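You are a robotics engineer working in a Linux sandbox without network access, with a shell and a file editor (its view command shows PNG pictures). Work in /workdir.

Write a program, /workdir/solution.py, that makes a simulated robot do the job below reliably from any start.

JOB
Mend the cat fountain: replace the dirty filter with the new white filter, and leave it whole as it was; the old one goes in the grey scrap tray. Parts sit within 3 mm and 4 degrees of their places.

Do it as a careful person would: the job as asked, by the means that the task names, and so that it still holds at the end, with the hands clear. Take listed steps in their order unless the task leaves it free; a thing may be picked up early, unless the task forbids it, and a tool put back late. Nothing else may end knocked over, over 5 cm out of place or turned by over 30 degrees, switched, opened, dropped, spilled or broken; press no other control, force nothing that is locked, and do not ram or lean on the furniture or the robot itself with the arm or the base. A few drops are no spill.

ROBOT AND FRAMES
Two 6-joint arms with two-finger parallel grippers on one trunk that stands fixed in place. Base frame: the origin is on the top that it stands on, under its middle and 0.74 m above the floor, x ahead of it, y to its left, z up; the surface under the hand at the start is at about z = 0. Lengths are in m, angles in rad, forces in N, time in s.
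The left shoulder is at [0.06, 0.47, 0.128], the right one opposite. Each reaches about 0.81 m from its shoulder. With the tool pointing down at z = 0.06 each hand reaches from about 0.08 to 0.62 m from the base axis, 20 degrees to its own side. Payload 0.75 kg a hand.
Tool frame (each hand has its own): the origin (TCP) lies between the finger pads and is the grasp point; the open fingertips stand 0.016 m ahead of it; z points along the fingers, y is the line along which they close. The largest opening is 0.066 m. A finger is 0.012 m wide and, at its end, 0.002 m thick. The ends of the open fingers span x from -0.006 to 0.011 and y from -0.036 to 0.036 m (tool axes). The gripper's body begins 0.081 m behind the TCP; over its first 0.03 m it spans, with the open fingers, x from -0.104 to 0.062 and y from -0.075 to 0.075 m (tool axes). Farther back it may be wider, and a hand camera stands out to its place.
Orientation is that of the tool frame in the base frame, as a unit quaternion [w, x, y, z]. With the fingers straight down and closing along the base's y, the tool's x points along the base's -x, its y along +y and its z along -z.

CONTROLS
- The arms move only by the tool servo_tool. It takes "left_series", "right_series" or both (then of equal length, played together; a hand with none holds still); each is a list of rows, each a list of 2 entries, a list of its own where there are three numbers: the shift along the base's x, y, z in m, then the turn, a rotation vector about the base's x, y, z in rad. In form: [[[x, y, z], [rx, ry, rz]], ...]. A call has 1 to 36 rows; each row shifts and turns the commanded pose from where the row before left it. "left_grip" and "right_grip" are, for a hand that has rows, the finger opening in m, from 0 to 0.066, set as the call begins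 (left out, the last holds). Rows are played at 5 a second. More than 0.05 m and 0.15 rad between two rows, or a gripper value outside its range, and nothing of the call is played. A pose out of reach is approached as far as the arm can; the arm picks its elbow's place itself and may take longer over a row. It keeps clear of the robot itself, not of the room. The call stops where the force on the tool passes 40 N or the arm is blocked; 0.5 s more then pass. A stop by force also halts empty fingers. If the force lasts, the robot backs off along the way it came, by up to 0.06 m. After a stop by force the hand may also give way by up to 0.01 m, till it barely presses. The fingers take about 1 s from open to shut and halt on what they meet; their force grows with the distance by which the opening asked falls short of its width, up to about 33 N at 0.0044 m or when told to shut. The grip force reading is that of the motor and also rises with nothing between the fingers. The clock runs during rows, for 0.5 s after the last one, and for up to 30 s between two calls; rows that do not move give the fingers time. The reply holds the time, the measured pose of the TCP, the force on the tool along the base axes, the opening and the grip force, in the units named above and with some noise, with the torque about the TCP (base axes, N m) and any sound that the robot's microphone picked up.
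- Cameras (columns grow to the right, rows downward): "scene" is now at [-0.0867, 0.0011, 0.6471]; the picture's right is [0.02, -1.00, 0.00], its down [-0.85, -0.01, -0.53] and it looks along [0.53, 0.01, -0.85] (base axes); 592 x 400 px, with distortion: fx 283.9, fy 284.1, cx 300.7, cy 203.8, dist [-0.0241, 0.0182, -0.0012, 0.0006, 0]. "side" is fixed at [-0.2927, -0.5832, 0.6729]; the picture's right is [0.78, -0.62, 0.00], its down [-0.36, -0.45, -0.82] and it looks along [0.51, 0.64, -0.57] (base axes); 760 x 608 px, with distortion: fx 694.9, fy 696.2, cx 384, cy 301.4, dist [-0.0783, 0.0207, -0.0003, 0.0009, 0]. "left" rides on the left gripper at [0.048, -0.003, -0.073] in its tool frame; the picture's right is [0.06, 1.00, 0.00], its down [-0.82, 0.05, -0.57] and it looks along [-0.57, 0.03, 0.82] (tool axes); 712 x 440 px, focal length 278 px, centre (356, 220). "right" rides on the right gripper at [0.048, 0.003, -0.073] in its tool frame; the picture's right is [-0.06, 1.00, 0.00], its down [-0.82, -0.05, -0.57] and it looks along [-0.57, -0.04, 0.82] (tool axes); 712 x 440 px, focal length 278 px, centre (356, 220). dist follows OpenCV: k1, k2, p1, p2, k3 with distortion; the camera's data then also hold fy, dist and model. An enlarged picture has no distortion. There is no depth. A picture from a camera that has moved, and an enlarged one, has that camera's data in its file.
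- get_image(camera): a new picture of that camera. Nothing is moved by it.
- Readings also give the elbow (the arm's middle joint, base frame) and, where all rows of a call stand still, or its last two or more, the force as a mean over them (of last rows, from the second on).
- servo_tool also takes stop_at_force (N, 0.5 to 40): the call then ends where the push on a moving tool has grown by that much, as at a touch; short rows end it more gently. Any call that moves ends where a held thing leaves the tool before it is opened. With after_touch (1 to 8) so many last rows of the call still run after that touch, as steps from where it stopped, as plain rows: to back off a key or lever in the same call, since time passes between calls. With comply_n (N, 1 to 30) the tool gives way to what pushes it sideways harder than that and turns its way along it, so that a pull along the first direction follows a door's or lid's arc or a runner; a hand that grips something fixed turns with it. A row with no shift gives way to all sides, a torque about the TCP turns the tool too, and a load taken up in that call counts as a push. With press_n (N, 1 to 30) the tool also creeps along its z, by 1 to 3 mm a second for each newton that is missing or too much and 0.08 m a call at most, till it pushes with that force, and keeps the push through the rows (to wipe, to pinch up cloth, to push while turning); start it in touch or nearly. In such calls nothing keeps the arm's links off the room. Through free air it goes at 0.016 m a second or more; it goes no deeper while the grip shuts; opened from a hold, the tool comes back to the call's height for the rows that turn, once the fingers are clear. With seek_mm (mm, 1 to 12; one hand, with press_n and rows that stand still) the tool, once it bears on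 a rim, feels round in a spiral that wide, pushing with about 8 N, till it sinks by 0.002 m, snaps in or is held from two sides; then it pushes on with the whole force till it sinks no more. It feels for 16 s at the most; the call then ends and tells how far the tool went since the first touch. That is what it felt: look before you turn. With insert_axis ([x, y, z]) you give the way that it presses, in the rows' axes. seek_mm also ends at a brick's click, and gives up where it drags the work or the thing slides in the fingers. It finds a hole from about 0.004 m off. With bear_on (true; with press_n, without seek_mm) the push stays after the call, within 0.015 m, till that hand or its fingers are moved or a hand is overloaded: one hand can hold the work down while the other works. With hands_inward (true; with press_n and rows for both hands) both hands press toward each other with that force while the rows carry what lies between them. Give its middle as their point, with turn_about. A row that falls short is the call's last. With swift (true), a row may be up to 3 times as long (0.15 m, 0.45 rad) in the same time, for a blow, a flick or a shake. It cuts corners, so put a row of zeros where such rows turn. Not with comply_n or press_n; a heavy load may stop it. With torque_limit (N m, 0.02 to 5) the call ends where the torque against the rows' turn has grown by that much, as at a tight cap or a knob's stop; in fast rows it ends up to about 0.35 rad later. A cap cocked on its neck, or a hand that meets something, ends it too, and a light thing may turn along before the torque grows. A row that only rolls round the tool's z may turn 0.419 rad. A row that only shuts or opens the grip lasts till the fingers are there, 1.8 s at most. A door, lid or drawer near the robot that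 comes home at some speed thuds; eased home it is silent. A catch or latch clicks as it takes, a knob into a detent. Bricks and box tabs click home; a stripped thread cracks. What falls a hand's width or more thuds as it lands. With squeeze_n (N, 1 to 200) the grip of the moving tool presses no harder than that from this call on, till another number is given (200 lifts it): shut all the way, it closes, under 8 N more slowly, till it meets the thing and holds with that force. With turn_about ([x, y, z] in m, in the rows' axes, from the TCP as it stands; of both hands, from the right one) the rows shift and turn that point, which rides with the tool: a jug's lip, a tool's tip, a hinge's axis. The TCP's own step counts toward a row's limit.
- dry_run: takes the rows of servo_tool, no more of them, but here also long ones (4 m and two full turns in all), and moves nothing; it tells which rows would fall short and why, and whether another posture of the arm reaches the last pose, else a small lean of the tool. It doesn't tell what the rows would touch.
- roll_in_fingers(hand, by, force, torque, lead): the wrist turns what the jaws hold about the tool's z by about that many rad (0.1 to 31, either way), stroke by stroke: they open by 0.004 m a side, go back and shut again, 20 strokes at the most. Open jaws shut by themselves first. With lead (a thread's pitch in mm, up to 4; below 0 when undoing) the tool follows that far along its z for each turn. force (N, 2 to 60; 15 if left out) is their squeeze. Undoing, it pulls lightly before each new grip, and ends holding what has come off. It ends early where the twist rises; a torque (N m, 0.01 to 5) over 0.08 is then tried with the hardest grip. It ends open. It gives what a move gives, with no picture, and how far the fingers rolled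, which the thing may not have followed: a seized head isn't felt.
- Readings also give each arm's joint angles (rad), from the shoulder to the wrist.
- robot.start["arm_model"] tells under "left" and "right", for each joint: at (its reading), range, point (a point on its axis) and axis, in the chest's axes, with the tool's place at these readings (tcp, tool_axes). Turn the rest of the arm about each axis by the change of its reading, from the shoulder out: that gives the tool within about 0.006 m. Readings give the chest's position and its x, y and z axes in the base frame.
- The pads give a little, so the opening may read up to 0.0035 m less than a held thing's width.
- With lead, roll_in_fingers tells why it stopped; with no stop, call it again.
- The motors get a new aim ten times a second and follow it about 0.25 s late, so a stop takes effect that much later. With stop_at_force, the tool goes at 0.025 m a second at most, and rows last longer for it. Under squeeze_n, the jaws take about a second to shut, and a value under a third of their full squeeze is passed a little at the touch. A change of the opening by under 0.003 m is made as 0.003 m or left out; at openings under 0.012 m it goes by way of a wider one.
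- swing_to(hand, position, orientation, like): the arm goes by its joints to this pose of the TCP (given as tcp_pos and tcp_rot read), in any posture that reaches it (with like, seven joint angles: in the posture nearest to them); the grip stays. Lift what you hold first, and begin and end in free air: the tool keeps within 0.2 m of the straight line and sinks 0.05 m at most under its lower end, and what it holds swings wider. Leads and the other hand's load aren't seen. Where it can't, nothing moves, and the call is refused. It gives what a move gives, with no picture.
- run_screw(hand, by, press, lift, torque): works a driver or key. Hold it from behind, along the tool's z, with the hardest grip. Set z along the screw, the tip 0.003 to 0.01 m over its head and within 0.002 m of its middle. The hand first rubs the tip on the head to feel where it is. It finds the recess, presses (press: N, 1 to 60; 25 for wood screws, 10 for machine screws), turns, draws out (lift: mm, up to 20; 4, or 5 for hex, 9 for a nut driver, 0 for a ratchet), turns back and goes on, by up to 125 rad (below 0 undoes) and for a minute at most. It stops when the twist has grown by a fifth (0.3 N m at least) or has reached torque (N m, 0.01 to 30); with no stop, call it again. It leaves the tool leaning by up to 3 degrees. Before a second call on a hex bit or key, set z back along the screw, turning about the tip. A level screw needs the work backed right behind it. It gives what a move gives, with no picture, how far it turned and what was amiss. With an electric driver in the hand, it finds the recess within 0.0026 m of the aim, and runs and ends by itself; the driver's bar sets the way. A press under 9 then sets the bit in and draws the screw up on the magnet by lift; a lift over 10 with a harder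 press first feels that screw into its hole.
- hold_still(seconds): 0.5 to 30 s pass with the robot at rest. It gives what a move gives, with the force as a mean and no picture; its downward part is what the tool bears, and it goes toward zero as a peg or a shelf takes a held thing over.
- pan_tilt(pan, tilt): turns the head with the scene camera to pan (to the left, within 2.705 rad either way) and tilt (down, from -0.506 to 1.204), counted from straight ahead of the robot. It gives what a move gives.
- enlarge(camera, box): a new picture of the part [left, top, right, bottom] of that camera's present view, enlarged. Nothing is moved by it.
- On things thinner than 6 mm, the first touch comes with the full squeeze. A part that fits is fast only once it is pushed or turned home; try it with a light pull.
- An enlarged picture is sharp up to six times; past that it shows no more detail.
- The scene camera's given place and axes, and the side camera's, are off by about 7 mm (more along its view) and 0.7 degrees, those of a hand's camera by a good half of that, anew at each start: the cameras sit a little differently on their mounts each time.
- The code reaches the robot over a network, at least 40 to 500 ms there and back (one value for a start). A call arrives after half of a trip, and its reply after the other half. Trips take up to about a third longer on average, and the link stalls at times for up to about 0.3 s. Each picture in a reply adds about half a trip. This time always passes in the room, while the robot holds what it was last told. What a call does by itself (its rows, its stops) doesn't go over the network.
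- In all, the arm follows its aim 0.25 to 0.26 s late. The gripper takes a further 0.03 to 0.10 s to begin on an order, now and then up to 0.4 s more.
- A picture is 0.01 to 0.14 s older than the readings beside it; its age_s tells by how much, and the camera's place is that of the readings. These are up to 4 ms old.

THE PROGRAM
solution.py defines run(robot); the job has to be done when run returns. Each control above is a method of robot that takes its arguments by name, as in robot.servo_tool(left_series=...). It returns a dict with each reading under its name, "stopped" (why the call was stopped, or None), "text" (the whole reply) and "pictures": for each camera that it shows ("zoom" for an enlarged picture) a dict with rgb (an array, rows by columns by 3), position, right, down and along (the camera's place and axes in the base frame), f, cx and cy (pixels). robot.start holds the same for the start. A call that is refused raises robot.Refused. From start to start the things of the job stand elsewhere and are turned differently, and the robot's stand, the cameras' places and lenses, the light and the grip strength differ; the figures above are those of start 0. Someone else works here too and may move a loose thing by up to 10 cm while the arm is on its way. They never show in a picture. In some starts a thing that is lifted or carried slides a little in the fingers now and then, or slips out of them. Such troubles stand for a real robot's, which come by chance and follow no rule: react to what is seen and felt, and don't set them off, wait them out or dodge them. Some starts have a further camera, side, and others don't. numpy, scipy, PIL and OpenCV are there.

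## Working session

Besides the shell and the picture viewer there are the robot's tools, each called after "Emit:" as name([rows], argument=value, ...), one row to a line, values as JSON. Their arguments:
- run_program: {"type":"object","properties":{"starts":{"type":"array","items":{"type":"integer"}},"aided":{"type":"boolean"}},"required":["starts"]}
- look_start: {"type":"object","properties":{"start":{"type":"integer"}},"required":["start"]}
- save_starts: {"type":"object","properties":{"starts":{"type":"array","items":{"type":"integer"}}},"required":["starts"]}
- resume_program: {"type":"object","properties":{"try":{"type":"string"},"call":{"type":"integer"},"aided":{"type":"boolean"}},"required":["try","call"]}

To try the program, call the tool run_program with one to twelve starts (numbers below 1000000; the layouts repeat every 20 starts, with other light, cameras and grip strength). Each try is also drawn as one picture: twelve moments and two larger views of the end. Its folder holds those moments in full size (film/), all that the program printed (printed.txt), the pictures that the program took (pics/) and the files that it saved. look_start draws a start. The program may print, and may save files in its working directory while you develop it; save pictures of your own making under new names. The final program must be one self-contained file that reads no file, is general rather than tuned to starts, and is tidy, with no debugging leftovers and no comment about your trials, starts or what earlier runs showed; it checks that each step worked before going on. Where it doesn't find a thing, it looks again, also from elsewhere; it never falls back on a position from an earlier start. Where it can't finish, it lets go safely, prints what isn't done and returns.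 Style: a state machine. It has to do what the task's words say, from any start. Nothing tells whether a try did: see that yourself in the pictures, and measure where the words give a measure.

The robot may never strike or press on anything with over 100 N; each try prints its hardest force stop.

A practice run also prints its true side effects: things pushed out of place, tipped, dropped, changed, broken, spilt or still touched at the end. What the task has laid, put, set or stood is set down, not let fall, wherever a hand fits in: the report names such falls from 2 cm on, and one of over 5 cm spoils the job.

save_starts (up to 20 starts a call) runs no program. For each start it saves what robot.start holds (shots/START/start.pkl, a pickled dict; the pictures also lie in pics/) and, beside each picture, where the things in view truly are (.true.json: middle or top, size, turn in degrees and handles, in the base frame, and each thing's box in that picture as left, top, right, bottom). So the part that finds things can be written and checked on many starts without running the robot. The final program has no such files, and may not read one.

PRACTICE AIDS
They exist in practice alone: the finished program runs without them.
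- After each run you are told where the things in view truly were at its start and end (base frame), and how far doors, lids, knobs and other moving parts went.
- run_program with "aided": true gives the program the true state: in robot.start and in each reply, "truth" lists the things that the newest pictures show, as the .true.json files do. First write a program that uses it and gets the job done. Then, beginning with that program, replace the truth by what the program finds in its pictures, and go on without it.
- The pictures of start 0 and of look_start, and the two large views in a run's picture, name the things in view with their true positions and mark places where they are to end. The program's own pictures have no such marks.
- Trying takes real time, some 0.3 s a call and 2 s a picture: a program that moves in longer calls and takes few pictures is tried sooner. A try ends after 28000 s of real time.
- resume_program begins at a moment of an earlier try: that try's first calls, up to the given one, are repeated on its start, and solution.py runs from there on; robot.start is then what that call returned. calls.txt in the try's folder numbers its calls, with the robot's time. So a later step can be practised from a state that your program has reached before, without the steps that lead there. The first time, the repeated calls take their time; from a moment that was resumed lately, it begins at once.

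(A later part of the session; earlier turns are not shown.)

```bash
cd /workdir && cat src/30_scene.py src/40_job.py
```

```text
class Scene:
    """The table as the head's camera shows it."""

    MIDDLE = np.array([0.25, 0.0, 0.0])
    POLE = np.array([0.02, 0.0, 0.0])

    def __init__(self, link):
        self.link = link
        self.view = View(link.robot.start["pictures"]["scene"])
        self.head = tuple(link.state["head pan, tilt"])

    def refresh(self):
        self.view = View(self.link.picture("scene"))

    def turn_head(self, pan, tilt):
        self.link.call("pan_tilt", pan=pan, tilt=tilt)
        self.refresh()

    def close_up(self, point, half_height):
        """An enlarged picture around a point, or None if the point is out of view."""
        view = self.view
        middle = view.project(point)
        if not view.within(middle):
            return None
        half = half_height * view.focal[0] / view.camera.local(point)[2] * view.size / view.size[1]
        box = np.r_[np.maximum(middle - half, 0), np.minimum(middle + half, view.size)]
        return View(self.link.call("enlarge", camera="scene", box=box.round().astype(int).tolist())["pictures"]["zoom"])

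    def measure(self, part, guess):
        """The best fit in a close-up around a guess, slid along the line of sight to the guess's height."""
        view = self.close_up(guess(UP * part.blob[3]), part.radius + 0.04)
        if view is None:
            return Pose(guess.pos)
        fit = part.locate(view, guess, 0.03, tilt_spread=0.02, height_spread=0.012)
        ray, rise = fit(UP * part.blob[3]) - view.camera.pos, guess.pos[2] - fit.pos[2]
        pose = Pose(fit.pos + ray * rise / ray[2], turn(UP * fit.yaw))
        pose.support, pose.in_view = fit.support * (abs(rise) < 0.035), fit.in_view
        return pose

    def confirm(self, part, guess):
        pose = self.measure(part, guess)
        return pose if pose.share > 0.55 and pose.support >= 40 else None

    def has_moved(self, part, place):
        """Whether a part has left its place, as far as it can be seen past a hand."""
        pose = self.measure(part, place)
        if pose.in_view < 40:
            return False
        return pose.share < 0.25 or np.linalg.norm(pose.pos - place.pos) > 0.008

    def find(self, part, height, known):
        """Look for a part that stands at a height: where it was, all over the table, and with the head turned."""
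        found = known and self.confirm(part, Pose(at_height(known.pos, height), known.rot))
        turned = False
        for head in (None, (0.0, 1.2), (0.8, 1.0), (-0.8, 1.0)):
            if found:
                break
            if head:
                self.turn_head(*head)
                turned = True
            guesses = part.candidates(self.view, Pose(self.MIDDLE + UP * height), 0.55, [0.0], 4)
            found = next(filter(None, (self.confirm(part, guess) for guess in guesses)), None)
        if turned:
            self.turn_head(*self.head)
        return found

    def free_spots(self, part, taken):
        """Spots of bare table where a part and the hand have room, each with the room to spare."""
        spots = np.stack(np.meshgrid(np.arange(0.06, 0.46, 0.01), np.arange(-0.5, 0.505, 0.01), [0.0]), -1).reshape(-1, 3)
        room = np.linalg.norm(spots - self.POLE, axis=1) - 0.14
        for thing, place in taken:
            needed = 0.16 if thing is TANK else thing.radius + max(part.radius, 0.05)
            room = np.minimum(room, np.linalg.norm(spots - flat(place.pos), axis=1) - max(needed, thing.radius + part.radius))

        def wood(points):
            pixels = self.view.project(points)
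            return np.where(self.view.within(pixels), self.view.sample("wood", pixels), -1)

        radius = max(part.radius, 0.06)
        usual = np.percentile(wood(spots), 70)
        for margin in (0.0, 0.02):
            ring = np.concatenate([spokes_of(24) * (radius + margin), spokes_of(12) * radius / 2, [ZERO]])
            bare = np.all(wood(spots[:, None] + ring) > 0.6 * usual, 1)
            room = np.where(bare, room, np.minimum(room, margin))
        return spots[room > 0.015], room[room > 0.015]


class State(Enum):
    SURVEY = auto()   # arms aside; see where everything is
    CHOOSE = auto()   # settle which part moves next, where to, and by which hand
    HOLD = auto()     # the other hand holds the dish down
    SIGHT = auto()    # see the part's goal from the hand, before the part hides it
    TAKE = auto()     # grip the part
    UNCLIP = auto()   # pull the daisy off the stem
    LIFT = auto()     # raise the part clear
    PARK = auto()     # set it down on a free spot
    SCRAP = auto()    # set it down in the tray
    FIT = auto()      # lower it over the stem
    PRESS = auto()    # press the daisy till it clicks
    RELEASE = auto()  # let go of the fitted part and see that it sits
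    RECOVER = auto()  # get clear after a step that did not work
    TRACE = auto()    # find a part that has left the fingers
    DONE = auto()
    FAILED = auto()


class Job:
    """The state machine. Each state is the method of its name, and gives the state that follows."""

    WHOLE = [NEW, DISH, DAISY]
    GRIP_POINT = np.array([0.002, 0.0, 0.008])
    LEANS = np.radians([15, 22, 30, 38])
    OPEN = 0.066
    TRAVEL_HEIGHT, CARRY_HEIGHT, STEM_HEIGHT = 0.22, 0.158, 0.127
    DISH_FLOOR, TRAY_FLOOR = 0.011, 0.004
    MOST_SETBACKS = 12

    def __init__(self, robot):
        self.link = Link(robot)
        self.scene = Scene(self.link)
        self.arms = [Arm(self.link, "left"), Arm(self.link, "right")]
        self.stack, self.clicked = [OLD, DISH, DAISY], False
        self.places = {}               # where the things stand that are not on the stem
        self.yaws = {}                 # how the part on each seat was turned
        self.part, self.hand, self.lean, self.errand = DAISY, self.arms[0], self.LEANS[0], State.PARK
        self.goal = self.goal_skew = None
        self.grasp = None              # the held part's pose in the tool's axes
        self.astray = False            # whether the part's whereabouts are in doubt
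        self.setbacks = 0

    def run(self):
        state = State.SURVEY
        while state not in (State.DONE, State.FAILED):
            try:
                state = getattr(self, state.name.lower())()
            except (Setback, self.link.robot.Refused) as setback:
                print(f"{state.name}: {setback}")
                self.setbacks += 1
                state = State.RECOVER if self.setbacks <= self.MOST_SETBACKS else State.FAILED
        print(state.name)

    # Where things are, and which hand gets there

    @property
    def landmark(self):
        """What shows the fountain's place best."""
        return DISH if DISH in self.stack else TANK

    @property
    def helper(self):
        return self.arms[self.hand is self.arms[0]]

    @property
    def scrapped(self):
        if OLD in self.stack or OLD not in self.places or TRAY not in self.places:
            return False
        return np.abs(self.places[TRAY].local(self.places[OLD].pos)[:2]).max() < 0.035

    def place_of(self, thing):
        return self.places[TANK].shifted(UP * thing.seat) if thing in self.stack else self.places[thing]

    def grip_pose(self, place, heading, lean):
        rot = tool_axes(heading, lean)
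        return Pose(place(UP * self.part.grip) - rot @ self.GRIP_POINT, rot)

    def works_at(self, arm, lean, point, swerve=0.0):
        """Whether an arm can lift and lower the part at a point."""
        heading = arm.heading_to(point) + swerve
        return all(arm.reaches(self.grip_pose(Pose(at_height(point, height)), heading, lean))
                   for height in (point[2], self.CARRY_HEIGHT))

    def hands_for(self, *points):
        """The arms and leans that work at all these points, the handiest first."""
        arms = sorted(self.arms, key=lambda arm: max(map(arm.distance_to, points)))
        return [(arm, lean) for lean in self.LEANS for arm in arms
                if all(self.works_at(arm, lean, point) for point in points)]

    def destination(self):
        if self.part is OLD:
            return self.places[TRAY].pos
        return self.places[TANK].pos + UP * self.part.seat

    def parking(self, hands):
        """A free spot from which the part can go on later, with the one of these hands that takes it there."""
        taken = [(thing, place) for thing, place in self.places.items() if thing is not self.part]
        for part in [DISH, DAISY] if self.part is DAISY and OLD in self.stack else [self.part]:
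            spots, room = self.scene.free_spots(part, taken)
            costs = np.linalg.norm(spots - self.places[TANK].pos, axis=1) + 0.3 * spots[:, 0] - 4 * np.minimum(room, 0.04)
            options = ((Pose(spot), arm, lean) for spot in spots[np.argsort(costs)] for arm, lean in hands
                       if arm.distance_to(spot) > 0.24 and self.works_at(arm, lean, spot)
                       and self.hands_for(spot, self.destination()))
            best = next(options, None)
            if not best:
                raise Setback(f"there is no free spot for the {part.name}")
            taken.append((part, best[0]))
        return best

    def rest(self, arm):
        while arm.way_back:
            arm.move(arm.way_back.pop(), step=0.02)
        pose = Pose(at_height(arm.shoulder + [0.25, 0, 0], 0.25), tool_axes(0, self.LEANS[0]))
        if np.linalg.norm(arm.tool.pos - pose.pos) > 0.03:
            arm.travel(pose, max(self.TRAVEL_HEIGHT, arm.tool.pos[2]), opening=self.OPEN)

    # Seeing from the hand

    def see(self, arm, thing, guess, distance):
        """A standing thing's pose near a guess. The wide ones also show how the hand really leans."""
        place = thing.locate(arm.look(), guess, distance)
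        if place.share < 0.6 or place.support < 30:
            raise Setback(f"the {thing.name} is not where it was")
        return arm.level_by(place) if thing.radius > 0.05 else place

    def home_in(self, arm, thing, hover_for):
        """Find a thing from afar, then from the pose that hover_for gives for its place, till both agree."""
        place = self.place_of(thing)
        hover = hover_for(place)
        back = unit(flat(hover.axis)) * np.clip(arm.distance_to(hover.pos) - 0.22, 0, 0.06)
        arm.travel(hover.shifted(0.045 * UP - back), self.TRAVEL_HEIGHT, opening=self.OPEN)
        place = self.see(arm, thing, place, 0.07)
        for _ in range(4):
            arm.sink_to(hover_for(place), [0.02, 0.01, 0.0])
            place = self.see(arm, thing, place, 0.015)
            hover = hover_for(place)
            if np.linalg.norm(hover.pos - arm.tool.pos) < 0.006 and hover.axis @ arm.tool.axis > np.cos(0.04):
                return place
        raise Setback(f"the hand does not settle over the {thing.name}")

    # Handling the part

    @property
    def holding(self):
        return self.grasp is not None and abs(self.hand.reading("opening") - self.part.width + 0.002) < 0.005

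    def see_grasp(self):
        """See how the part lies in the fingers; gives its pose."""
        if not self.holding:
            raise Setback(f"the {self.part.name} is not in the fingers")
        tool = self.hand.tool
        pose = self.part.locate(self.hand.look(), tool @ self.grasp, 0.012, tilt_spread=0.15, height_spread=0.008)
        if pose.share < 0.5 or pose.support < 25:
            raise Setback(f"the {self.part.name} does not show in the fingers")
        self.grasp = tool.inverse() @ pose
        return pose

    def tool_for(self, point, yaw=None):
        """The tool's pose that stands the held part upright on a point, turned to a yaw if that is near."""
        rot = tool_axes(self.hand.heading_to(point), self.lean) @ self.grasp.rot
        place = Pose(point, turn_between(rot[:, 2], UP) @ rot)
        if yaw is not None:
            place = place.spun(np.clip(wrap(yaw - place.yaw, self.part.period), -0.12, 0.12))
        return place @ self.grasp.inverse()

    def carry_to_goal(self):
        self.hand.move(self.tool_for(at_height(self.goal.pos, self.CARRY_HEIGHT)), step=0.02)

    def set_down(self):
        """Lower the held part till the surface at its goal bears it, let go, and see that it stands there."""
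        arm, point = self.hand, self.goal.pos
        arm.move(self.tool_for(point + 0.06 * UP), step=0.02)
        self.see_grasp()
        target = self.tool_for(point)
        arm.sink_to(target, [0.05, 0.042])
        reached = arm.feel_down(target, np.r_[np.arange(0.037, 0.015, -0.005), np.arange(0.013, -0.03, -0.003)])
        if reached is None or reached > 0.018:
            raise Setback(f"the {self.part.name} finds no footing")
        place = arm.tool @ self.grasp
        self.places[self.part] = Pose(flat(place.pos), turn(UP * place.yaw))
        self.let_go()
        self.astray = False

    def let_go(self):
        arm = self.hand
        arm.relax()
        arm.grip(self.part.width + 0.022)
        self.grasp = None
        arm.move(arm.tool.shifted(0.04 * UP), step=0.01)
        arm.grip(self.OPEN)

    # The states

    def survey(self):
        for arm in (self.hand, self.helper):
            self.rest(arm)
            if not arm.mount and not arm.calibrate():
                raise Setback(f"the {arm.name} camera does not show its fingers")
        self.scene.refresh()
        if self.astray:
            return State.TRACE
        for thing in (TANK, TRAY, OLD, NEW, DISH, DAISY):
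            if thing not in self.stack:
                sought = self.landmark if thing is TANK else thing
                place = self.scene.find(sought, sought.seat if sought in self.stack else 0.0, self.places.get(thing))
                if not place:
                    raise Setback(f"the {sought.name} is not to be seen")
                self.places[thing] = Pose(flat(place.pos), place.rot)
        return State.CHOOSE

    def choose(self):
        if self.stack != self.WHOLE[:len(self.stack)] or (self.stack == self.WHOLE and not self.clicked):
            self.part = self.stack[-1]
        elif not self.scrapped:
            self.part = OLD
        elif self.stack != self.WHOLE:
            self.part = self.WHOLE[len(self.stack)]
        else:
            return State.DONE
        start = self.place_of(self.part).pos
        hands = self.hands_for(start, self.destination())
        if hands and (self.part is OLD or self.part not in self.stack):
            self.errand = State.SCRAP if self.part is OLD else State.FIT
            self.hand, self.lean = hands[0]
            return State.SIGHT
        hands = self.hands_for(start)
        if not hands:
            raise Setback(f"the {self.part.name} is out of reach")
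        self.errand = State.PARK
        self.goal, self.hand, self.lean = self.parking([(arm, lean) for arm, lean in hands if lean < hands[0][1] + 0.2])
        return State.HOLD if self.part is DAISY and DAISY in self.stack else State.TAKE

    def hold(self):
        """The hand rolls over, so that its bracket keeps below the other hand, and stands astride the dish's boss."""
        arm = self.helper
        heading = arm.heading_to(self.places[TANK].pos) - 0.38 * arm.side
        rot, ahead = tool_axes(heading, np.radians(50), np.pi), turn(UP * heading)[:, 0]

        def astride(dish):
            return Pose(dish.pos + self.DISH_FLOOR * UP - 0.018 * ahead - 0.016 * rot[:, 2], rot)

        target = astride(self.home_in(arm, DISH, lambda dish: astride(dish).shifted(0.055 * UP)))
        arm.way_back = [target.shifted(0.035 * UP - 0.09 * ahead), target.shifted(0.02 * UP)]
        arm.sink_to(target, [0.045])
        reached = arm.feel_down(target, np.r_[0.037, 0.029, 0.021, 0.014, np.arange(0.009, -0.015, -0.003)])
        if reached is None or reached > 0.008:
            raise Setback("the other hand does not come down on the dish")
        for _ in range(4):
            if arm.reading("force")[2] < 14:
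                arm.push(-3 * UP)
        return State.TAKE

    def sight(self):
        arm = self.hand
        thing = TRAY if self.errand is State.SCRAP else self.landmark

        def hover_for(place):
            foot = place.pos + UP * (0.1 if thing is TRAY else self.STEM_HEIGHT + 0.005 - thing.seat)
            return self.grip_pose(Pose(foot), arm.heading_to(foot), self.lean)

        place = self.home_in(arm, thing, hover_for)
        self.goal = place.shifted(UP * (self.TRAY_FLOOR if thing is TRAY else self.part.seat - thing.seat))
        self.goal_skew = arm.skew
        return State.TAKE

    def take(self):
        arm, part = self.hand, self.part
        thing = self.landmark if part in self.stack else part
        above = UP * (part.seat - thing.seat)

        def target_for(place):
            swerve = 0.0
            if self.errand is State.FIT:
                turned = arm.heading_to(self.goal.pos) - arm.heading_to(place.pos)
                swerve = wrap(place.yaw + turned - self.yaws[part.seat], part.period)
            if not self.works_at(arm, self.lean, place.pos, swerve):
                swerve = 0.0
            return self.grip_pose(place.shifted(above), arm.heading_to(place.pos) + swerve, self.lean)

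        rise = 0.065 if thing is TANK else 0.035
        place = self.home_in(arm, thing, lambda place: target_for(place).shifted(UP * rise))
        target = target_for(place)
        arm.grip(part.width + 0.022)
        arm.sink_to(target, np.arange(rise - 0.01, 0.018, -0.01))
        if arm.feel_down(target, [0.016, 0.009, 0.004, 0.0]) is not None:
            raise Setback(f"something is in the way over the {part.name}")
        self.grasp, self.astray = target.inverse() @ place.shifted(above), True
        arm.grip(0.0)
        pose = self.see_grasp()
        if part in self.stack:
            self.yaws.setdefault(part.seat, pose.yaw)
        return State.UNCLIP if part is DAISY and part in self.stack else State.LIFT

    def unclip(self):
        arm, start = self.hand, self.hand.tool
        self.link.heard = ""
        for _ in range(18):
            arm.push(3 * UP, upright=0.5)
            if "pop" in self.link.heard or (arm.tool.pos[2] > start.pos[2] + 0.005 and arm.reading("force")[2] > -6):
                break
        else:
            raise Setback("the daisy does not come off")
        arm.move(start.shifted(0.035 * UP), step=0.008, free=False)
        self.see_grasp()
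        self.stack.remove(DAISY)
        self.helper.relax()
        self.rest(self.helper)
        return State.LIFT

    def lift(self):
        arm = self.hand
        foot = (arm.tool @ self.grasp).pos
        arm.move(arm.tool.shifted(UP * max(self.CARRY_HEIGHT - foot[2], 0.005)), step=0.012)
        self.see_grasp()
        if self.part in self.stack:
            self.stack.remove(self.part)
        self.places.pop(self.part, None)
        return self.errand

    def park(self):
        self.carry_to_goal()
        self.set_down()
        return State.SURVEY

    def scrap(self):
        self.hand.skew = self.goal_skew
        self.carry_to_goal()
        if self.scene.has_moved(TRAY, self.places[TRAY]):
            raise Setback("the tray has moved")
        self.set_down()
        return State.SURVEY

    def fit(self):
        """Where the part catches on the stem, the hand tries a little to each side."""
        arm, part = self.hand, self.part
        arm.skew = self.goal_skew
        self.carry_to_goal()
        if self.scene.has_moved(self.landmark, self.place_of(self.landmark)):
            raise Setback("the fountain has moved")
        self.link.heard = ""
        top = self.STEM_HEIGHT - part.seat + 0.005
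        arm.sink_to(self.tool_for(self.goal.pos, self.yaws[part.seat]), [top + 0.016])
        for offset in np.r_[[ZERO], 0.002 * spokes_of(6)[[0, 3, 1, 4, 2, 5]]]:
            self.see_grasp()
            target = self.tool_for(self.goal.pos + offset, self.yaws[part.seat])
            arm.sink_to(target, top + np.array([0.009, 0.004, 0.0]))
            heights = np.arange(top - 0.003, -0.015, -0.003)
            past_shoulder = (heights < 0.108 - part.seat) & (heights > 0.008)
            reached = arm.feel_down(target, heights[~past_shoulder | (np.arange(len(heights)) % 2 == 0)])
            if reached is None:
                break
            if reached < 0.005 or "snap" in self.link.heard:
                self.stack.append(part)
                return State.PRESS if part is DAISY else State.RELEASE
            top = reached + 0.002
            arm.move(target.shifted(UP * (top + 0.009)), step=0.006, free=False)
        raise Setback(f"the {part.name} does not go down to its seat")

    def press(self):
        for _ in range(16):
            if "snap" in self.link.heard:
                self.clicked = True
                return State.RELEASE
            self.hand.push(-2.5 * UP)
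        raise Setback("the daisy does not click")

    def release(self):
        place = self.hand.tool @ self.grasp
        self.let_go()
        place = self.part.locate(self.hand.look(), place, 0.01)
        if place.share < 0.55 or np.linalg.norm(place.pos - self.goal.pos) > 0.005 or place.tilt > 0.06:
            raise Setback(f"the {self.part.name} does not sit right")
        self.astray = False
        return State.SURVEY

    def recover(self):
        """A part that is still in the fingers is parked. Then all is looked over anew."""
        if self.holding and self.part not in self.stack:
            self.hand.relax()
            self.rest(self.helper)
            self.errand, self.goal = State.PARK, self.parking([(self.hand, self.lean)])[0]
            return State.LIFT
        if self.grasp:
            self.let_go()
        return State.SURVEY

    def trace(self):
        part = self.part
        if part in self.stack:
            self.stack.remove(part)
        place = self.scene.find(part, 0.0, self.places.pop(part, None))
        if place and np.linalg.norm(place.pos - self.places[TANK].pos) > 0.1:
            self.places[part] = place
        else:
            self.stack.append(part)
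        self.astray = False
        return State.SURVEY


def run(robot):
    Job(robot).run()
```

```bash
cd /workdir && cat dev/wrap.py dev/vis.py dev/ts.py; ls runs; ls runs/019_start1 | head -30; cat runs/019_start1/log.txt | head -150
```

```text
# ---------------- development wrapper ----------------
import pickle, time, traceback
np.set_printoptions(precision=4, suppress=True, linewidth=220)
TN = {'dish': 'teal dish', 'tank': 'fountain tank', 'daisy': 'daisy spout', 'dirty filter': 'dirty filter', 'white filter': 'white filter', 'scrap tray': 'grey scrap tray'}
G = dict(link=None, calls=0, pics=0, fits=[], truth={})
import builtins
_LOG = []
def print(*a):
    line = ' '.join(map(str, a)); _LOG.append(line)
    if not line.startswith((' ', '[', 'fountain shift')): builtins.print(line[:400])
def mm(v): return '(' + ' '.join(f'{x*1e3:.1f}' for x in v) + ')'
def tpos(part):
    t = G['truth'].get(TN[part.name])
    return None if t is None else np.array([*t['centre'][:2], t['centre'][2] - t['size'][2] / 2])
def tdesc(*parts):
    out = []
    for p in parts:
        t = G['truth'].get(TN[p.name])
        if t: out.append(f"{p.name[:5]} {mm(tpos(p))} y{t['yaw']:.0f} t{t['tilt']}")
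    return ' | '.join(out)
_call = Link.call
def call(self, control, **a):
    r = _call(self, control, **a); G['calls'] += 1; G['pics'] += bool(r.get('pictures'))
    for t in r.get('truth') or []:
        if 'centre' in t: G['truth'][t['name']] = t
    if r.get('heard'): print(f"    #{G['calls']} heard", r['heard'])
    if r.get('stopped'): print(f"    #{G['calls']} STOPPED", r['stopped'])
    return r
Link.call = call
_pic = Link.picture
_init = View.__init__
def vinit(self, picture, camera=None):
    _init(self, picture, camera); self.picture = picture
View.__init__ = vinit
_loc = Part.locate
def locate(self, view, guess, distance, **k):
    t0 = time.process_time(); p = _loc(self, view, guess, distance, **k); t = tpos(self)
    cam = 'scene' if view.camera.pos[2] > 0.55 else 'hand'
    print(f"    #{G['calls']} fit{len(G['fits'])} {cam} {self.name[:5]} d{distance} sh {p.share:.2f} n {p.support} at {mm(p.pos)} yaw {np.degrees(p.yaw):.0f} tilt {np.degrees(p.tilt):.1f} vsguess {mm(p.pos-guess.pos)}" + (f" err {mm(p.pos-t)}" if t is not None else '') + f" {time.process_time()-t0:.1f}s")
    pic = dict(view.picture); pic['rgb'] = cv2.imencode('.png', pic['rgb'])[1]
    G['fits'].append(dict(part=self.name, pic=pic, cam=(view.camera.pos, view.camera.rot), guess=(guess.pos, guess.rot), distance=distance, k=k, pose=(p.pos, p.rot), share=p.share, support=p.support, truth=dict(G['truth']), call=G['calls']))
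    return p
Part.locate = locate
_feel = Arm.feel_down
def feel(self, target, heights):
    r = _feel(self, target, heights)
    print(f"    #{G['calls']} feel {self.name} reached {r if r is None else round(r*1e3,1)} off {mm(self.tool.pos-target.pos)} F {self.reading('force')} {tdesc(G['job'].part, TANK)}")
    return r
Arm.feel_down = feel
_sink = Arm.sink_to
def sink(self, target, heights):
    _sink(self, target, heights)
    print(f"    #{G['calls']} sunk {self.name} off {mm(self.tool.pos-target.pos-UP*heights[-1])} ang {np.degrees(turn_vector(self.tool.rot@target.rot.T)).round(1)} {tdesc(G['job'].part, TANK)}")
Arm.sink_to = sink
_move = Arm.move
def move(self, target, **k):
    _move(self, target, **k)
    if k.get('free') is False: print(f"        step #{G['calls']} z {target.pos[2]*1e3:.1f} off {mm(self.tool.pos-target.pos)} F {self.reading('force')} {tdesc(G['job'].part)}")
Arm.move = move
_push = Arm.push
def push(self, force, **k):
    r = _push(self, force, **k)
    print(f"      push {self.name} {mm(self.tool.pos)} F {self.reading('force')} {tdesc(DAISY, DISH, TANK)}")
    return r
Arm.push = push
_cal = Arm.calibrate
def cal(self):
    r = _cal(self); print('    calibrate', self.name, r, self.mount and mm(self.mount.pos - self.given_mount.pos)); return r
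Arm.calibrate = cal
for _s in State:
    if hasattr(Job, _s.name.lower()):
        def _w(f, name):
            def g(self):
                G['job'] = self
                print(f"[{self.link.state['time_s']:.0f}s #{G['calls']}] {name} {self.part and self.part.name} {self.hand and self.hand.name} lean {self.lean and round(np.degrees(self.lean))} open {self.hand and self.hand.reading('opening')} {tdesc(self.part) if self.part else ''}")
                return f(self)
            return g
        setattr(Job, _s.name.lower(), _w(getattr(Job, _s.name.lower()), _s.name))
_run = run
def run(robot):
    for t in robot.start.get('truth') or []:
        if 'centre' in t: G['truth'][t['name']] = t
    try: _run(robot)
    except Exception: print(traceback.format_exc())
    print(' calls', G['calls'], 'pics', G['pics'], 'cpu', time.process_time()); print(' ', tdesc(TANK, NEW, DISH, DAISY, OLD, TRAY)); open('log.txt', 'w').write('\n'.join(_LOG) + '\n')
    pickle.dump(G['fits'], open('fits.pkl', 'wb'))
import sys,pickle,glob,json,os,time
for f in ('00_head','10_view','12_parts'): exec(open(f'/workdir/src/{f}.py').read())
np.set_printoptions(precision=4,suppress=True,linewidth=200)
def load(run): return pickle.load(open(f'/workdir/runs/{run}/data.pkl','rb'))
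def tr(d,name):
    for t in d['truth'] or []:
        if t['name']==name: return t
TN={'dish':'teal dish','tank':'fountain tank','daisy':'daisy spout','dirty filter':'dirty filter','white filter':'white filter','scrap tray':'grey scrap tray'}
def tpose(d,part):
    t=tr(d,TN[part.name]); return Pose([*t['centre'][:2],t['foot_top_z'][0]],turn(UP*np.radians(t['yaw']+(90 if part is TRAY else 0))))
def draw(view,pose,model,im=None,S=2,span=3):
    if im is None: im=cv2.resize(view.rgb.astype(np.uint8)[:,:,::-1].copy(),None,fx=S,fy=S,interpolation=cv2.INTER_CUBIC)
    for e in model(pose.local(view.camera.pos)):
        px=view.project(pose(e.points))
        for p in px[view.unhidden(px)]: cv2.circle(im,tuple(((p+0.5)*S-0.5).round().astype(int)),1,(0,0,255),-1)
        P,n,px,_=find_edges(view,pose,e,span)
        for p in px: cv2.circle(im,tuple(((p+0.5)*S-0.5).round().astype(int)),1,(0,255,0),-1)
    return im
def grid(ims,cols,W=640,H=400,out='pics/a.png'):
    ims=[cv2.resize(i,(W,H),interpolation=cv2.INTER_AREA) for i in ims]
    while len(ims)%cols: ims.append(ims[0]*0)
    cv2.imwrite(out,np.vstack([np.hstack(ims[i:i+cols]) for i in range(0,len(ims),cols)]))
def toolpose(st,h): return Pose(st[h+'_tcp_pos'],Rotation.from_quat(np.roll(st[h+'_tcp_rot'],-1)).as_matrix())
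# offline: whole-table search on the saved starts (close-ups are cut from the full picture)
exec(open('dev/vis.py').read())
for f in ('20_arm','30_scene'): exec(open(f'/workdir/src/{f}.py').read())
class FakeLink:
    def __init__(s,S): s.robot=type('R',(),{})(); s.robot.start=S; s.state=dict(S)
for s in range(20):
    S=pickle.load(open(f'shots/{s}/start.pkl','rb'))
    T={'truth':json.load(open(f'shots/{s}/pics/000_scene.true.json'))['things']}
    sc=Scene(FakeLink(S)); out=[]
    for part,h in ((DISH,0.081),(NEW,0),(TRAY,0)):
        t0=time.time()
        c=list(part.candidates(sc.view,Pose(sc.MIDDLE+UP*h),0.55,[0.0],3))
        try: t=tpose(T,part); out.append(f"{part.name[:5]} {[int(np.linalg.norm(flat(g.pos-t.pos))*1e3) for g in c]} {time.time()-t0:.1f}s")
        except Exception as e: out.append(part.name+' none')
    print(s,*out,sep=' | ')
002_start6
003_start6
004_start6
005_start6
006_start6
007_start5
007_start6
008_start6
008_start8
009_start5
009_start6
009_start8
010_start12
010_start8
011_start6
012_start6
013_start6
014_start6
015_start6
016_start0
017_start1
017_start2
017_start3
017_start4
017_start5
017_start7
017_start8
017_start9
018_start7
019_start1
019_start2
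019_start4
019_start7
calls.txt
film
film.png
fits.pkl
log.txt
pics
printed.txt
solution.py
[0s #0] SURVEY daisy left lean 15 open 0.066 daisy (264.0 22.0 117.0) y-86 t0
    calibrate left True (-3.2 -2.6 4.0)
    calibrate right True (-2.0 4.6 -0.4)
    #8 fit0 scene dish d0.03 sh 0.91 n 276 at (255.6 22.0 97.9) yaw 4 tilt 0.3 vsguess (-14.4 2.0 16.9) err (-8.4 -0.0 16.9) 0.1s
    #9 fit1 scene scrap d0.03 sh 1.00 n 96 at (312.5 -285.9 19.3) yaw 0 tilt 0.3 vsguess (0.5 0.1 19.3) err (-8.5 0.1 18.8) 0.1s
    #10 fit2 scene white d0.03 sh 0.94 n 177 at (259.1 262.4 17.1) yaw 26 tilt 0.3 vsguess (-10.9 -9.6 17.1) err (-7.9 0.4 16.6) 0.2s
[14s #10] CHOOSE daisy left lean 15 open 0.066 daisy (264.0 22.0 117.0) y-86 t0
[14s #10] HOLD daisy right lean 15 open 0.066 daisy (264.0 22.0 117.0) y-86 t0
    #13 fit3 hand dish d0.07 sh 0.89 n 262 at (260.0 21.2 76.1) yaw 2 tilt 1.8 vsguess (-6.2 -1.5 -4.9) err (-4.0 -0.8 -4.9) 0.1s
    #16 sunk left off (2.0 5.0 -4.2) ang [ 1.9 -0.1  0.9] daisy (264.0 22.0 117.0) y-86 t0 | tank (264.0 22.0 0.5) y-86 t0
    #17 fit4 hand dish d0.015 sh 0.91 n 227 at (257.4 18.1 79.6) yaw 1 tilt 0.3 vsguess (0.8 -1.4 2.1) err (-6.6 -3.9 -1.4) 0.1s
    #20 sunk left off (2.0 4.2 -5.3) ang [1.5 0.3 0.7] daisy (264.0 22.0 117.0) y-86 t0 | tank (264.0 22.0 0.5) y-86 t0
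    #21 fit5 hand dish d0.015 sh 0.91 n 226 at (257.1 18.5 79.2) yaw 1 tilt 0.0 vsguess (-0.3 0.1 -0.2) err (-6.9 -3.5 -1.8) 0.0s
    #24 sunk left off (0.2 2.3 -3.9) ang [1.3 0.2 0.4] daisy (264.0 22.0 117.0) y-86 t0 | tank (264.0 22.0 0.5) y-86 t0
    #25 fit6 hand dish d0.015 sh 0.95 n 234 at (257.3 18.3 79.2) yaw 1 tilt 0.0 vsguess (0.2 -0.2 0.0) err (-6.7 -3.7 -1.8) 0.0s
    #26 sunk left off (1.1 3.4 -2.7) ang [1.1 0.3 0.3] daisy (264.0 22.0 117.0) y-86 t0 | tank (264.0 22.0 0.5) y-86 t0
        step #27 z 137.6 off (1.9 3.0 -3.7) F [0.8, -0.6, 2.4] daisy (264.0 22.0 117.0) y-86 t0
        step #28 z 129.6 off (1.1 2.3 -2.9) F [-0.1, -1.0, 2.2] daisy (264.0 22.0 117.0) y-86 t0
        step #29 z 121.6 off (2.2 3.6 -3.5) F [-0.3, 0.5, 2.0] daisy (264.0 22.0 117.0) y-86 t0
        step #30 z 114.6 off (0.8 3.7 -3.6) F [1.0, 0.3, 1.8] daisy (264.0 22.0 117.0) y-86 t0
        step #31 z 109.6 off (1.3 2.9 -1.9) F [-0.9, 2.8, 1.2] daisy (264.0 22.0 117.0) y-86 t0
        step #32 z 106.6 off (-0.5 3.0 -2.6) F [0.6, -0.6, 3.5] daisy (264.0 22.0 117.0) y-86 t0
        step #33 z 103.6 off (0.2 2.6 0.2) F [-2.8, 3.9, 2.4] daisy (264.0 22.0 117.0) y-86 t0
        step #34 z 100.6 off (1.4 1.3 3.2) F [0.5, -1.5, 8.2] daisy (264.0 22.0 117.0) y-86 t0
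        step #35 z 97.6 off (2.5 1.3 6.2) F [-0.1, -0.5, 10.7] daisy (264.0 22.0 117.0) y-86 t0
    #35 feel left reached 3.2 off (2.5 1.3 3.2) F [-0.1, -0.5, 10.7] daisy (264.0 22.0 117.0) y-86 t0 | tank (264.0 22.0 0.5) y-86 t0
      push left (257.7 49.7 103.7) F [0.4, -0.8, 12.9] daisy (264.0 22.0 117.0) y-86 t0 | dish (264.0 22.0 81.0) y-86 t0 | tank (264.0 22.0 0.5) y-86 t0
      push left (257.4 49.8 103.7) F [-0.6, 0.1, 14.5] daisy (264.0 22.0 117.0) y-86 t0 | dish (264.0 22.0 81.0) y-86 t0 | tank (264.0 22.0 0.5) y-86 t0
[63s #37] TAKE daisy right lean 15 open 0.066 daisy (264.0 22.0 117.0) y-86 t0
    #39 fit7 hand dish d0.07 sh 0.81 n 214 at (254.4 31.3 84.5) yaw 4 tilt 2.8 vsguess (-11.9 8.6 3.5) err (-9.6 9.3 3.5) 0.1s
    #42 sunk right off (-1.1 0.8 -3.6) ang [-0.2  0.5  0.3] daisy (264.0 22.0 117.0) y-86 t0 | tank (264.0 22.0 0.5) y-86 t0
    #43 fit8 hand dish d0.015 sh 0.89 n 150 at (260.2 25.3 83.8) yaw 4 tilt 0.2 vsguess (1.8 -0.4 1.3) err (-3.8 3.3 2.8) 0.0s
    #45 sunk right off (-0.5 0.3 -0.7) ang [-0.2  0.1 -0.1] daisy (264.0 22.0 117.0) y-86 t0 | tank (264.0 22.0 0.5) y-86 t0
        step #46 z 167.6 off (1.6 -0.7 0.9) F [2.2, 5.5, -0.2] daisy (264.0 22.0 117.0) y-86 t0
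        step #47 z 160.6 off (-0.1 -1.1 -1.2) F [-0.5, -1.3, 0.3] daisy (264.0 22.0 117.0) y-86 t0
        step #48 z 155.6 off (-0.4 -1.5 -0.4) F [0.9, 1.6, 2.7] daisy (264.0 22.0 117.0) y-86 t0
        step #49 z 151.6 off (0.3 -0.3 2.7) F [-0.4, -0.9, 1.9] daisy (264.0 22.0 117.0) y-86 t0
    #49 feel right reached None off (0.3 -0.3 2.7) F [-0.4, -0.9, 1.9] daisy (264.0 22.0 117.0) y-86 t0 | tank (264.0 22.0 0.5) y-86 t0
    #51 fit9 hand daisy d0.012 sh 0.80 n 47 at (260.1 24.5 120.6) yaw 4 tilt 0.4 vsguess (-0.6 -1.3 -2.1) err (-2.9 2.5 3.6) 0.4s
[87s #51] UNCLIP daisy right lean 15 open 0.0254 daisy (263.0 22.0 117.0) y-86 t0
      push right (260.5 25.4 154.4) F [0.2, -2.2, 3.8] daisy (263.0 22.0 117.0) y-86 t0 | dish (264.0 22.0 81.0) y-86 t0 | tank (264.0 22.0 0.5) y-86 t0
      push right (260.5 25.4 154.4) F [0.7, -4.3, -4.4] daisy (263.0 22.0 117.0) y-86 t0 | dish (264.0 22.0 81.0) y-86 t0 | tank (264.0 22.0 0.5) y-86 t0
      push right (260.6 25.4 154.4) F [-0.7, -5.4, -9.9] daisy (264.0 22.0 117.0) y-86 t0 | dish (264.0 22.0 81.0) y-86 t0 | tank (264.0 22.0 0.5) y-86 t0
      push right (260.6 25.5 154.4) F [2.1, 1.0, -3.7] daisy (263.0 22.0 117.0) y-86 t0 | dish (264.0 22.0 81.0) y-86 t0 | tank (264.0 22.0 0.5) y-86 t0
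      push right (260.5 25.5 154.5) F [-1.2, -5.7, -17.4] daisy (263.0 22.0 117.0) y-86 t0 | dish (264.0 22.0 81.0) y-86 t0 | tank (264.0 22.0 0.5) y-86 t0
      push right (260.4 25.2 154.5) F [-1.6, -4.7, -20.8] daisy (263.0 22.0 117.0) y-87 t0 | dish (263.0 22.0 81.0) y-87 t0 | tank (263.0 22.0 0.5) y-87 t0
      push right (260.5 25.1 154.5) F [0.5, -0.7, -15.7] daisy (263.0 22.0 117.0) y-87 t0 | dish (263.0 22.0 81.0) y-87 t0 | tank (263.0 22.0 0.5) y-87 t0
    #59 heard pop
      push right (260.9 27.1 164.1) F [1.3, -1.3, -1.9] daisy (264.0 24.0 126.0) y-87 t0 | dish (263.0 22.0 81.0) y-87 t0 | tank (263.0 22.0 0.5) y-87 t0
        step #60 z 189.4 off (-1.7 0.5 0.5) F [0.1, -0.9, -4.8] daisy (262.0 23.0 152.0) y-87 t0
    #61 fit10 hand daisy d0.012 sh 0.75 n 46 at (258.6 25.1 156.3) yaw 4 tilt 0.2 vsguess (0.1 0.1 0.2) err (-3.4 2.1 4.3) 0.3s
[116s #66] LIFT daisy right lean 15 open 0.0254 daisy (262.0 23.0 158.0) y-87 t1
    #68 fit11 hand daisy d0.012 sh 0.71 n 48 at (258.6 25.4 168.5) yaw 4 tilt 0.8 vsguess (0.0 0.1 -0.1) err (-3.4 2.4 3.5) 0.3s
[118s #68] PARK daisy right lean 15 open 0.0254 daisy (262.0 23.0 165.0) y-87 t1
    #71 fit12 hand daisy d0.012 sh 0.65 n 45 at (147.0 -144.4 56.3) yaw 10 tilt 0.3 vsguess (-0.1 -0.2 -0.5) err (-4.0 2.6 3.3) 0.4s
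    #73 sunk right off (-0.4 -2.0 -1.3) ang [-0.2  0.1 -0.1] daisy (153.0 -145.0 38.0) y-79 t1 | tank (263.0 22.0 0.5) y-87 t0
        step #74 z 71.2 off (-0.5 -0.5 -0.8) F [0.2, 0.2, 2.9] daisy (153.0 -144.0 33.0) y-79 t1
        step #75 z 66.2 off (-0.1 -0.2 -0.1) F [0.2, 1.2, 3.5] daisy (154.0 -143.0 29.0) y-79 t1
        step #76 z 61.2 off (-0.2 -0.6 -0.4) F [0.1, 0.8, 2.2] daisy (153.0 -144.0 24.0) y-79 t1
        step #77 z 56.2 off (-0.7 -1.0 -0.3) F [0.5, 0.5, 2.8] daisy (153.0 -144.0 19.0) y-79 t1
        step #78 z 51.2 off (-0.7 -1.2 0.1) F [0.3, 1.1, 3.6] daisy (153.0 -144.0 14.0) y-79 t1
        step #79 z 47.2 off (-0.4 -1.3 -0.9) F [-0.9, -2.1, 2.2] daisy (152.0 -144.0 9.0) y-79 t1
        step #80 z 44.2 off (-0.3 -0.6 -0.7) F [0.7, 1.5, 3.7] daisy (153.0 -143.0 7.0) y-79 t1
        step #81 z 41.2 off (-0.5 -0.6 0.3) F [-0.2, 0.4, 2.2] daisy (152.0 -143.0 4.0) y-79 t1
        step #82 z 38.2 off (-1.0 -1.3 0.3) F [0.3, 1.2, 2.4] daisy (152.0 -144.0 2.0) y-79 t1
        step #83 z 35.2 off (-0.7 -0.7 2.0) F [-0.7, -1.8, 13.9] daisy (152.0 -144.0 0.0) y-78 t1
        step #84 z 32.2 off (-0.1 1.0 4.8) F [-1.3, -1.8, 18.4] daisy (152.0 -142.0 0.0) y-79 t1
    #84 feel right reached 2.8 off (-0.1 1.0 2.8) F [-1.3, -1.8, 18.4] daisy (152.0 -142.0 0.0) y-79 t1 | tank (263.0 22.0 0.5) y-87 t0
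[153s #88] SURVEY daisy right lean 15 open 0.066 daisy (152.0 -142.0 0.0) y-78 t0
    #92 fit13 scene dish d0.03 sh 0.95 n 289 at (255.5 21.3 98.0) yaw 3 tilt 0.3 vsguess (-10.8 -1.4 17.0) err (-7.5 -0.7 17.0) 0.1s
    #93 fit14 scene scrap d0.03 sh 1.00 n 96 at (312.7 -286.1 19.2) yaw 0 tilt 0.3 vsguess (-12.7 9.1 19.2) err (-8.3 -0.1 18.7) 0.0s
    #94 fit15 scene white d0.03 sh 0.94 n 177 at (259.2 262.5 17.0) yaw 26 tilt 0.3 vsguess (-9.4 -7.1 17.0) err (-7.8 0.5 16.5) 0.0s
    #95 fit16 scene daisy d0.03 sh 1.00 n 84 at (142.8 -142.2 20.3) yaw 12 tilt 0.3 vsguess (-7.1 -3.7 20.3) err (-9.2 -0.2 20.3) 0.1s
[162s #95] CHOOSE daisy right lean 15 open 0.066 daisy (152.0 -142.0 0.0) y-78 t0
[162s #95] TAKE dish left lean 15 open 0.066 dish (263.0 22.0 81.0) y-87 t0
    #98 fit17 hand dish d0.07 sh 0.95 n 265 at (270.1 23.7 80.3) yaw 3 tilt 2.6 vsguess (3.9 1.8 -0.7) err (7.1 1.7 -0.7) 0.0s
    #101 sunk left off (-10.0 -4.2 -0.4) ang [-1.1  2.2 -2.7] dish (263.0 22.0 81.0) y-87 t0 | tank (263.0 22.0 0.5) y-87 t0
    #102 fit18 hand dish d0.015 sh 0.99 n 191 at (265.1 19.8 81.4) yaw 3 tilt 0.1 vsguess (-0.9 -0.8 0.9) err (2.1 -2.2 0.4) 0.0s
    #105 sunk left off (-7.0 -2.7 -2.4) ang [-0.6  1.6 -1.3] dish (263.0 22.0 81.0) y-87 t0 | tank (263.0 22.0 0.5) y-87 t0
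    #106 fit19 hand dish d0.015 sh 0.99 n 190 at (265.2 20.0 81.6) yaw 3 tilt 0.0 vsguess (0.1 0.2 0.2) err (2.2 -2.0 0.6) 0.0s
    #109 sunk left off (-4.1 -1.7 -0.8) ang [-0.5  0.9 -0.8] dish (263.0 22.0 81.0) y-87 t0 | tank (263.0 22.0 0.5) y-87 t0
    #110 fit20 hand dish d0.015 sh 0.99 n 192 at (265.0 20.1 81.4) yaw 3 tilt 0.0 vsguess (-0.2 0.0 -0.2) err (2.0 -1.9 0.4) 0.0s
    #112 sunk left off (-3.1 -0.4 0.2) ang [-0.1  0.8 -0.3] dish (263.0 22.0 81.0) y-87 t0 | tank (263.0 22.0 0.5) y-87 t0
        step #113 z 131.7 off (-2.0 -2.3 -0.4) F [0.1, 0.1, 2.2] dish (263.0 22.0 81.0) y-87 t0
        step #114 z 124.7 off (-2.3 -1.3 -1.6) F [0.9, 1.3, 2.2] dish (263.0 22.0 81.0) y-87 t0
        step #115 z 119.7 off (-1.6 -1.3 -0.3) F [0.9, -0.8, 2.5] dish (263.0 22.0 81.0) y-87 t0
        step #116 z 115.7 off (-1.5 -1.2 -0.5) F [0.8, -0.6, 3.0] dish (263.0 22.0 81.0) y-87 t0
    #116 feel left reached None off (-1.5 -1.2 -0.5) F [0.8, -0.6, 3.0] dish (263.0 22.0 81.0) y-87 t0 | tank (263.0 22.0 0.5) y-87 t0
    #118 fit21 hand dish d0.012 sh 0.96 n 144 at (264.0 19.2 81.8) yaw 3 tilt 0.1 vsguess (0.1 -0.2 1.8) err (1.0 -1.8 0.8) 0.0s
[203s #118] LIFT dish left lean 15 open 0.0307 dish (263.0 21.0 81.0) y-87 t0
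    #120 fit22 hand dish d0.012 sh 0.97 n 146 at (263.2 18.0 156.6) yaw 3 tilt 0.2 vsguess (-0.3 0.2 0.1) err (2.2 -1.0 1.6) 0.0s
[206s #120] PARK dish left lean 15 open 0.0307 dish (261.0 19.0 155.0) y-87 t0
    #123 fit23 hand dish d0.012 sh 1.00 n 152 at (99.4 163.0 51.1) yaw -15 tilt 1.7 vsguess (-0.1 -0.1 -6.4) err (1.4 -2.0 1.1) 0.0s
    #125 sunk left off (-1.3 0.4 -0.7) ang [-0.2  0.2 -0.6] dish (97.0 163.0 40.0) y-104 t0 | tank (263.0 22.0 0.5) y-87 t0
        step #126 z 75.8 off (0.9 0.2 0.3) F [-0.4, 0.4, 2.6] dish (100.0 163.0 36.0) y-104 t1
        step #127 z 70.8 off (1.0 0.1 0.6) F [0.1, 0.1, 1.6] dish (100.0 163.0 32.0) y-104 t1
        step #128 z 65.8 off (0.8 0.6 0.3) F [1.2, -0.4, 2.1] dish (100.0 164.0 26.0) y-104 t1
        step #129 z 60.8 off (0.6 0.5 1.2) F [-0.4, -0.2, 2.2] dish (100.0 164.0 22.0) y-104 t1
        step #130 z 55.8 off (0.7 -0.1 0.6) F [0.5, -2.2, 2.7] dish (100.0 163.0 17.0) y-104 t1
        step #131 z 51.8 off (0.4 0.4 0.3) F [1.4, 0.7, 2.1] dish (100.0 164.0 12.0) y-104 t1
        step #132 z 48.8 off (-0.6 0.4 0.5) F [-0.3, -1.1, 1.6] dish (99.0 164.0 9.0) y-104 t0
        step #133 z 45.8 off (0.8 1.3 -0.1) F [0.6, -1.3, 1.6] dish (100.0 165.0 6.0) y-104 t1
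        step #134 z 42.8 off (0.6 1.4 0.3) F [0.4, -0.3, 1.8] dish (100.0 165.0 3.0) y-104 t1
        step #135 z 39.8 off (0.5 1.0 1.0) F [1.2, 1.3, 8.1] dish (100.0 165.0 1.0) y-104 t1
        step #136 z 36.8 off (0.5 -0.4 3.6) F [0.8, 1.7, 8.9] dish (100.0 163.0 0.0) y-104 t0
        step #137 z 33.8 off (0.3 -1.8 6.1) F [0.5, 3.1, 17.7] dish (100.0 162.0 0.0) y-104 t0
    #137 feel left reached 1.1 off (0.3 -1.8 1.1) F [0.5, 3.1, 17.7] dish (100.0 162.0 0.0) y-104 t0 | tank (263.0 22.0 0.5) y-87 t0
[243s #141] SURVEY dish left lean 15 open 0.0657 dish (100.0 162.0 0.0) y-105 t0
    #145 fit24 scene tank d0.03 sh 1.00 n 221 at (257.5 21.3 15.0) yaw 3 tilt 0.2 vsguess (-8.7 -0.7 15.0) err (-5.5 -0.7 14.5) 0.0s
    #146 fit25 scene scrap d0.03 sh 1.00 n 96 at (312.7 -286.1 19.2) yaw 0 tilt 0.3 vsguess (-12.8 9.2 19.2) err (-8.3 -0.1 18.7) 0.0s
    #147 fit26 scene white d0.03 sh 0.94 n 176 at (259.2 262.5 17.0) yaw 26 tilt 0.3 vsguess (-9.3 -7.2 17.0) err (-7.8 0.5 16.5) 0.0s
    #148 fit27 scene dish d0.03 sh 0.91 n 277 at (91.5 161.5 16.3) yaw -15 tilt 0.2 vsguess (-9.0 3.9 16.3) err (-8.5 -0.5 16.3) 0.0s
    #149 fit28 scene daisy d0.03 sh 1.00 n 84 at (143.0 -142.3 19.8) yaw 12 tilt 0.2 vsguess (-7.2 4.5 19.8) err (-9.0 -0.3 19.8) 0.0s
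[252s #149] CHOOSE dish left lean 15 open 0.0657 dish (100.0 162.0 0.0) y-105 t0
[252s #149] SIGHT dirty filter right lean 15 open 0.066 dirty (263.0 22.0 53.5) y-87 t0
    #152 fit29 hand scrap d0.07 sh 1.00 n 62 at (317.7 -281.7 2.0) yaw -0 tilt 0.7 vsguess (-7.8 13.6 2.0) err (-3.3 4.3 1.5) 0.1s
    #155 sunk right off (-0.5 0.1 -0.4) ang [-0.1  0.1 -0.1] dirty (263.0 22.0 53.5) y-87 t0 | tank (263.0 22.0 0.5) y-87 t0
    #156 fit30 hand scrap d0.015 sh 1.00 n 40 at (319.4 -281.9 2.0) yaw -0 tilt 1.5 vsguess (-0.5 -0.8 -0.7) err (-1.6 4.1 1.5) 0.3s
[267s #156] TAKE dirty filter right lean 15 open 0.066 dirty (263.0 22.0 53.5) y-87 t0
    #160 fit31 hand tank d0.07 sh 0.95 n 191 at (257.3 24.3 1.8) yaw 1 tilt 0.7 vsguess (-9.5 2.4 1.8) err (-5.7 2.3 1.3) 0.0s
    #163 sunk right off (-0.6 1.0 0.1) ang [-0.  0.  0.] dirty (263.0 22.0 53.5) y-87 t0 | tank (263.0 22.0 0.5) y-87 t0
    #164 fit32 hand tank d0.015 sh 0.90 n 119 at (260.0 24.7 3.1) yaw 1 tilt 0.1 vsguess (0.5 -0.4 0.9) err (-3.0 2.7 2.6) 0.0s
    #169 sunk right off (0.2 -0.9 -0.6) ang [-0.1 -0.1 -0. ] dirty (263.0 22.0 53.5) y-87 t0 | tank (263.0 22.0 0.5) y-87 t0
        step #170 z 105.8 off (0.1 0.7 0.7) F [1.6, 2.1, 2.5] dirty (263.0 22.0 53.5) y-87 t0
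        step #171 z 98.8 off (-0.1 0.6 0.8) F [0.3, 2.5, 2.9] dirty (263.0 22.0 53.5) y-87 t0
        step #172 z 93.8 off (-0.3 0.7 0.7) F [2.1, 0.8, 2.4] dirty (263.0 22.0 53.5) y-87 t0
        step #173 z 89.8 off (-0.3 0.2 0.1) F [-0.7, -0.3, 2.1] dirty (263.0 22.0 53.5) y-87 t0
    #173 feel right reached None off (-0.3 0.2 0.1) F [-0.7, -0.3, 2.1] dirty (263.0 22.0 53.5) y-87 t0 | tank (263.0 22.0 0.5) y-87 t0
    #175 fit33 hand dirty d0.012 sh 0.75 n 49 at (260.3 24.8 57.2) yaw -29 tilt 0.1 vsguess (0.0 0.6 0.3) err (-2.7 2.8 3.7) 0.4s
[299s #175] LIFT dirty filter right lean 15 open 0.0267 dirty (263.0 22.0 53.5) y-88 t0
    #177 fit34 hand dirty d0.012 sh 0.91 n 69 at (260.2 25.3 154.6) yaw -29 tilt 0.7 vsguess (0.3 -0.4 -0.0) err (-3.8 2.3 3.1) 0.0s
[304s #177] SCRAP dirty filter right lean 15 open 0.0267 dirty (264.0 23.0 151.5) y-89 t1
    #179 fit35 scene scrap d0.03 sh 0.89 n 85 at (312.7 -286.1 19.2) yaw 0 tilt 0.3 vsguess (-12.8 9.2 19.2) err (-8.3 -0.1 18.7) 0.1s
    #181 fit36 hand dirty d0.012 sh 1.00 n 63 at (313.8 -284.6 66.3) yaw -60 tilt 0.2 vsguess (0.1 0.1 -0.6) err (-2.2 2.4 1.8) 0.0s
    #183 sunk right off (-0.1 -0.3 0.5) ang [-0.2  0.   0.4] dirty (318.0 -285.0 47.5) y-119 t0 | tank (263.0 22.0 0.5) y-87 t0
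        step #184 z 76.1 off (0.5 -0.7 0.1) F [1.1, 0.0, 3.0] dirty (318.0 -285.0 41.5) y-119 t0
        step #185 z 71.1 off (-1.3 0.7 0.4) F [0.6, 1.2, 2.7] dirty (316.0 -283.0 36.5) y-119 t0
        step #186 z 66.1 off (-1.5 0.3 -0.3) F [-0.2, 0.6, 3.1] dirty (316.0 -284.0 31.5) y-119 t0
        step #187 z 61.1 off (-1.8 -0.2 -0.8) F [1.2, 0.9, 2.5] dirty (316.0 -284.0 25.5) y-119 t1
        step #188 z 56.1 off (-1.8 0.6 -0.3) F [1.4, 0.7, 3.0] dirty (315.0 -283.0 21.5) y-120 t1
        step #189 z 52.1 off (-1.8 0.7 -0.8) F [0.7, -0.4, 3.2] dirty (315.0 -283.0 16.5) y-120 t1
        step #190 z 49.1 off (-1.2 0.3 -0.1) F [0.4, 0.8, 2.0] dirty (316.0 -283.0 14.5) y-118 t1
        step #191 z 46.1 off (-0.9 0.6 -0.1) F [1.2, -0.9, 2.5] dirty (316.0 -283.0 11.5) y-119 t1
        step #192 z 43.1 off (-1.9 0.0 -0.8) F [0.5, -0.4, 2.6] dirty (315.0 -283.0 7.5) y-119 t1
        step #193 z 40.1 off (-1.5 0.3 0.0) F [0.5, -0.5, 2.4] dirty (315.0 -283.0 5.5) y-119 t1
        step #194 z 37.1 off (-1.0 0.8 1.7) F [-0.5, 1.0, 9.7] dirty (316.0 -282.0 4.5) y-119 t0
        step #195 z 34.1 off (-0.1 1.6 4.3) F [-3.6, -1.5, 20.2] dirty (317.0 -281.0 4.5) y-119 t0
    #195 feel right reached -0.7 off (-0.1 1.6 -0.7) F [-3.6, -1.5, 20.2] dirty (317.0 -281.0 4.5) y-119 t0 | tank (263.0 22.0 0.5) y-87 t0
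[342s #199] SURVEY dirty filter right lean 15 open 0.0657 dirty (316.0 -281.0 4.5) y-118 t0
    #203 fit37 scene tank d0.03 sh 0.94 n 209 at (257.6 21.4 14.2) yaw 3 tilt 0.1 vsguess (-9.2 -0.5 14.2) err (-5.4 -0.6 13.7) 0.0s
```

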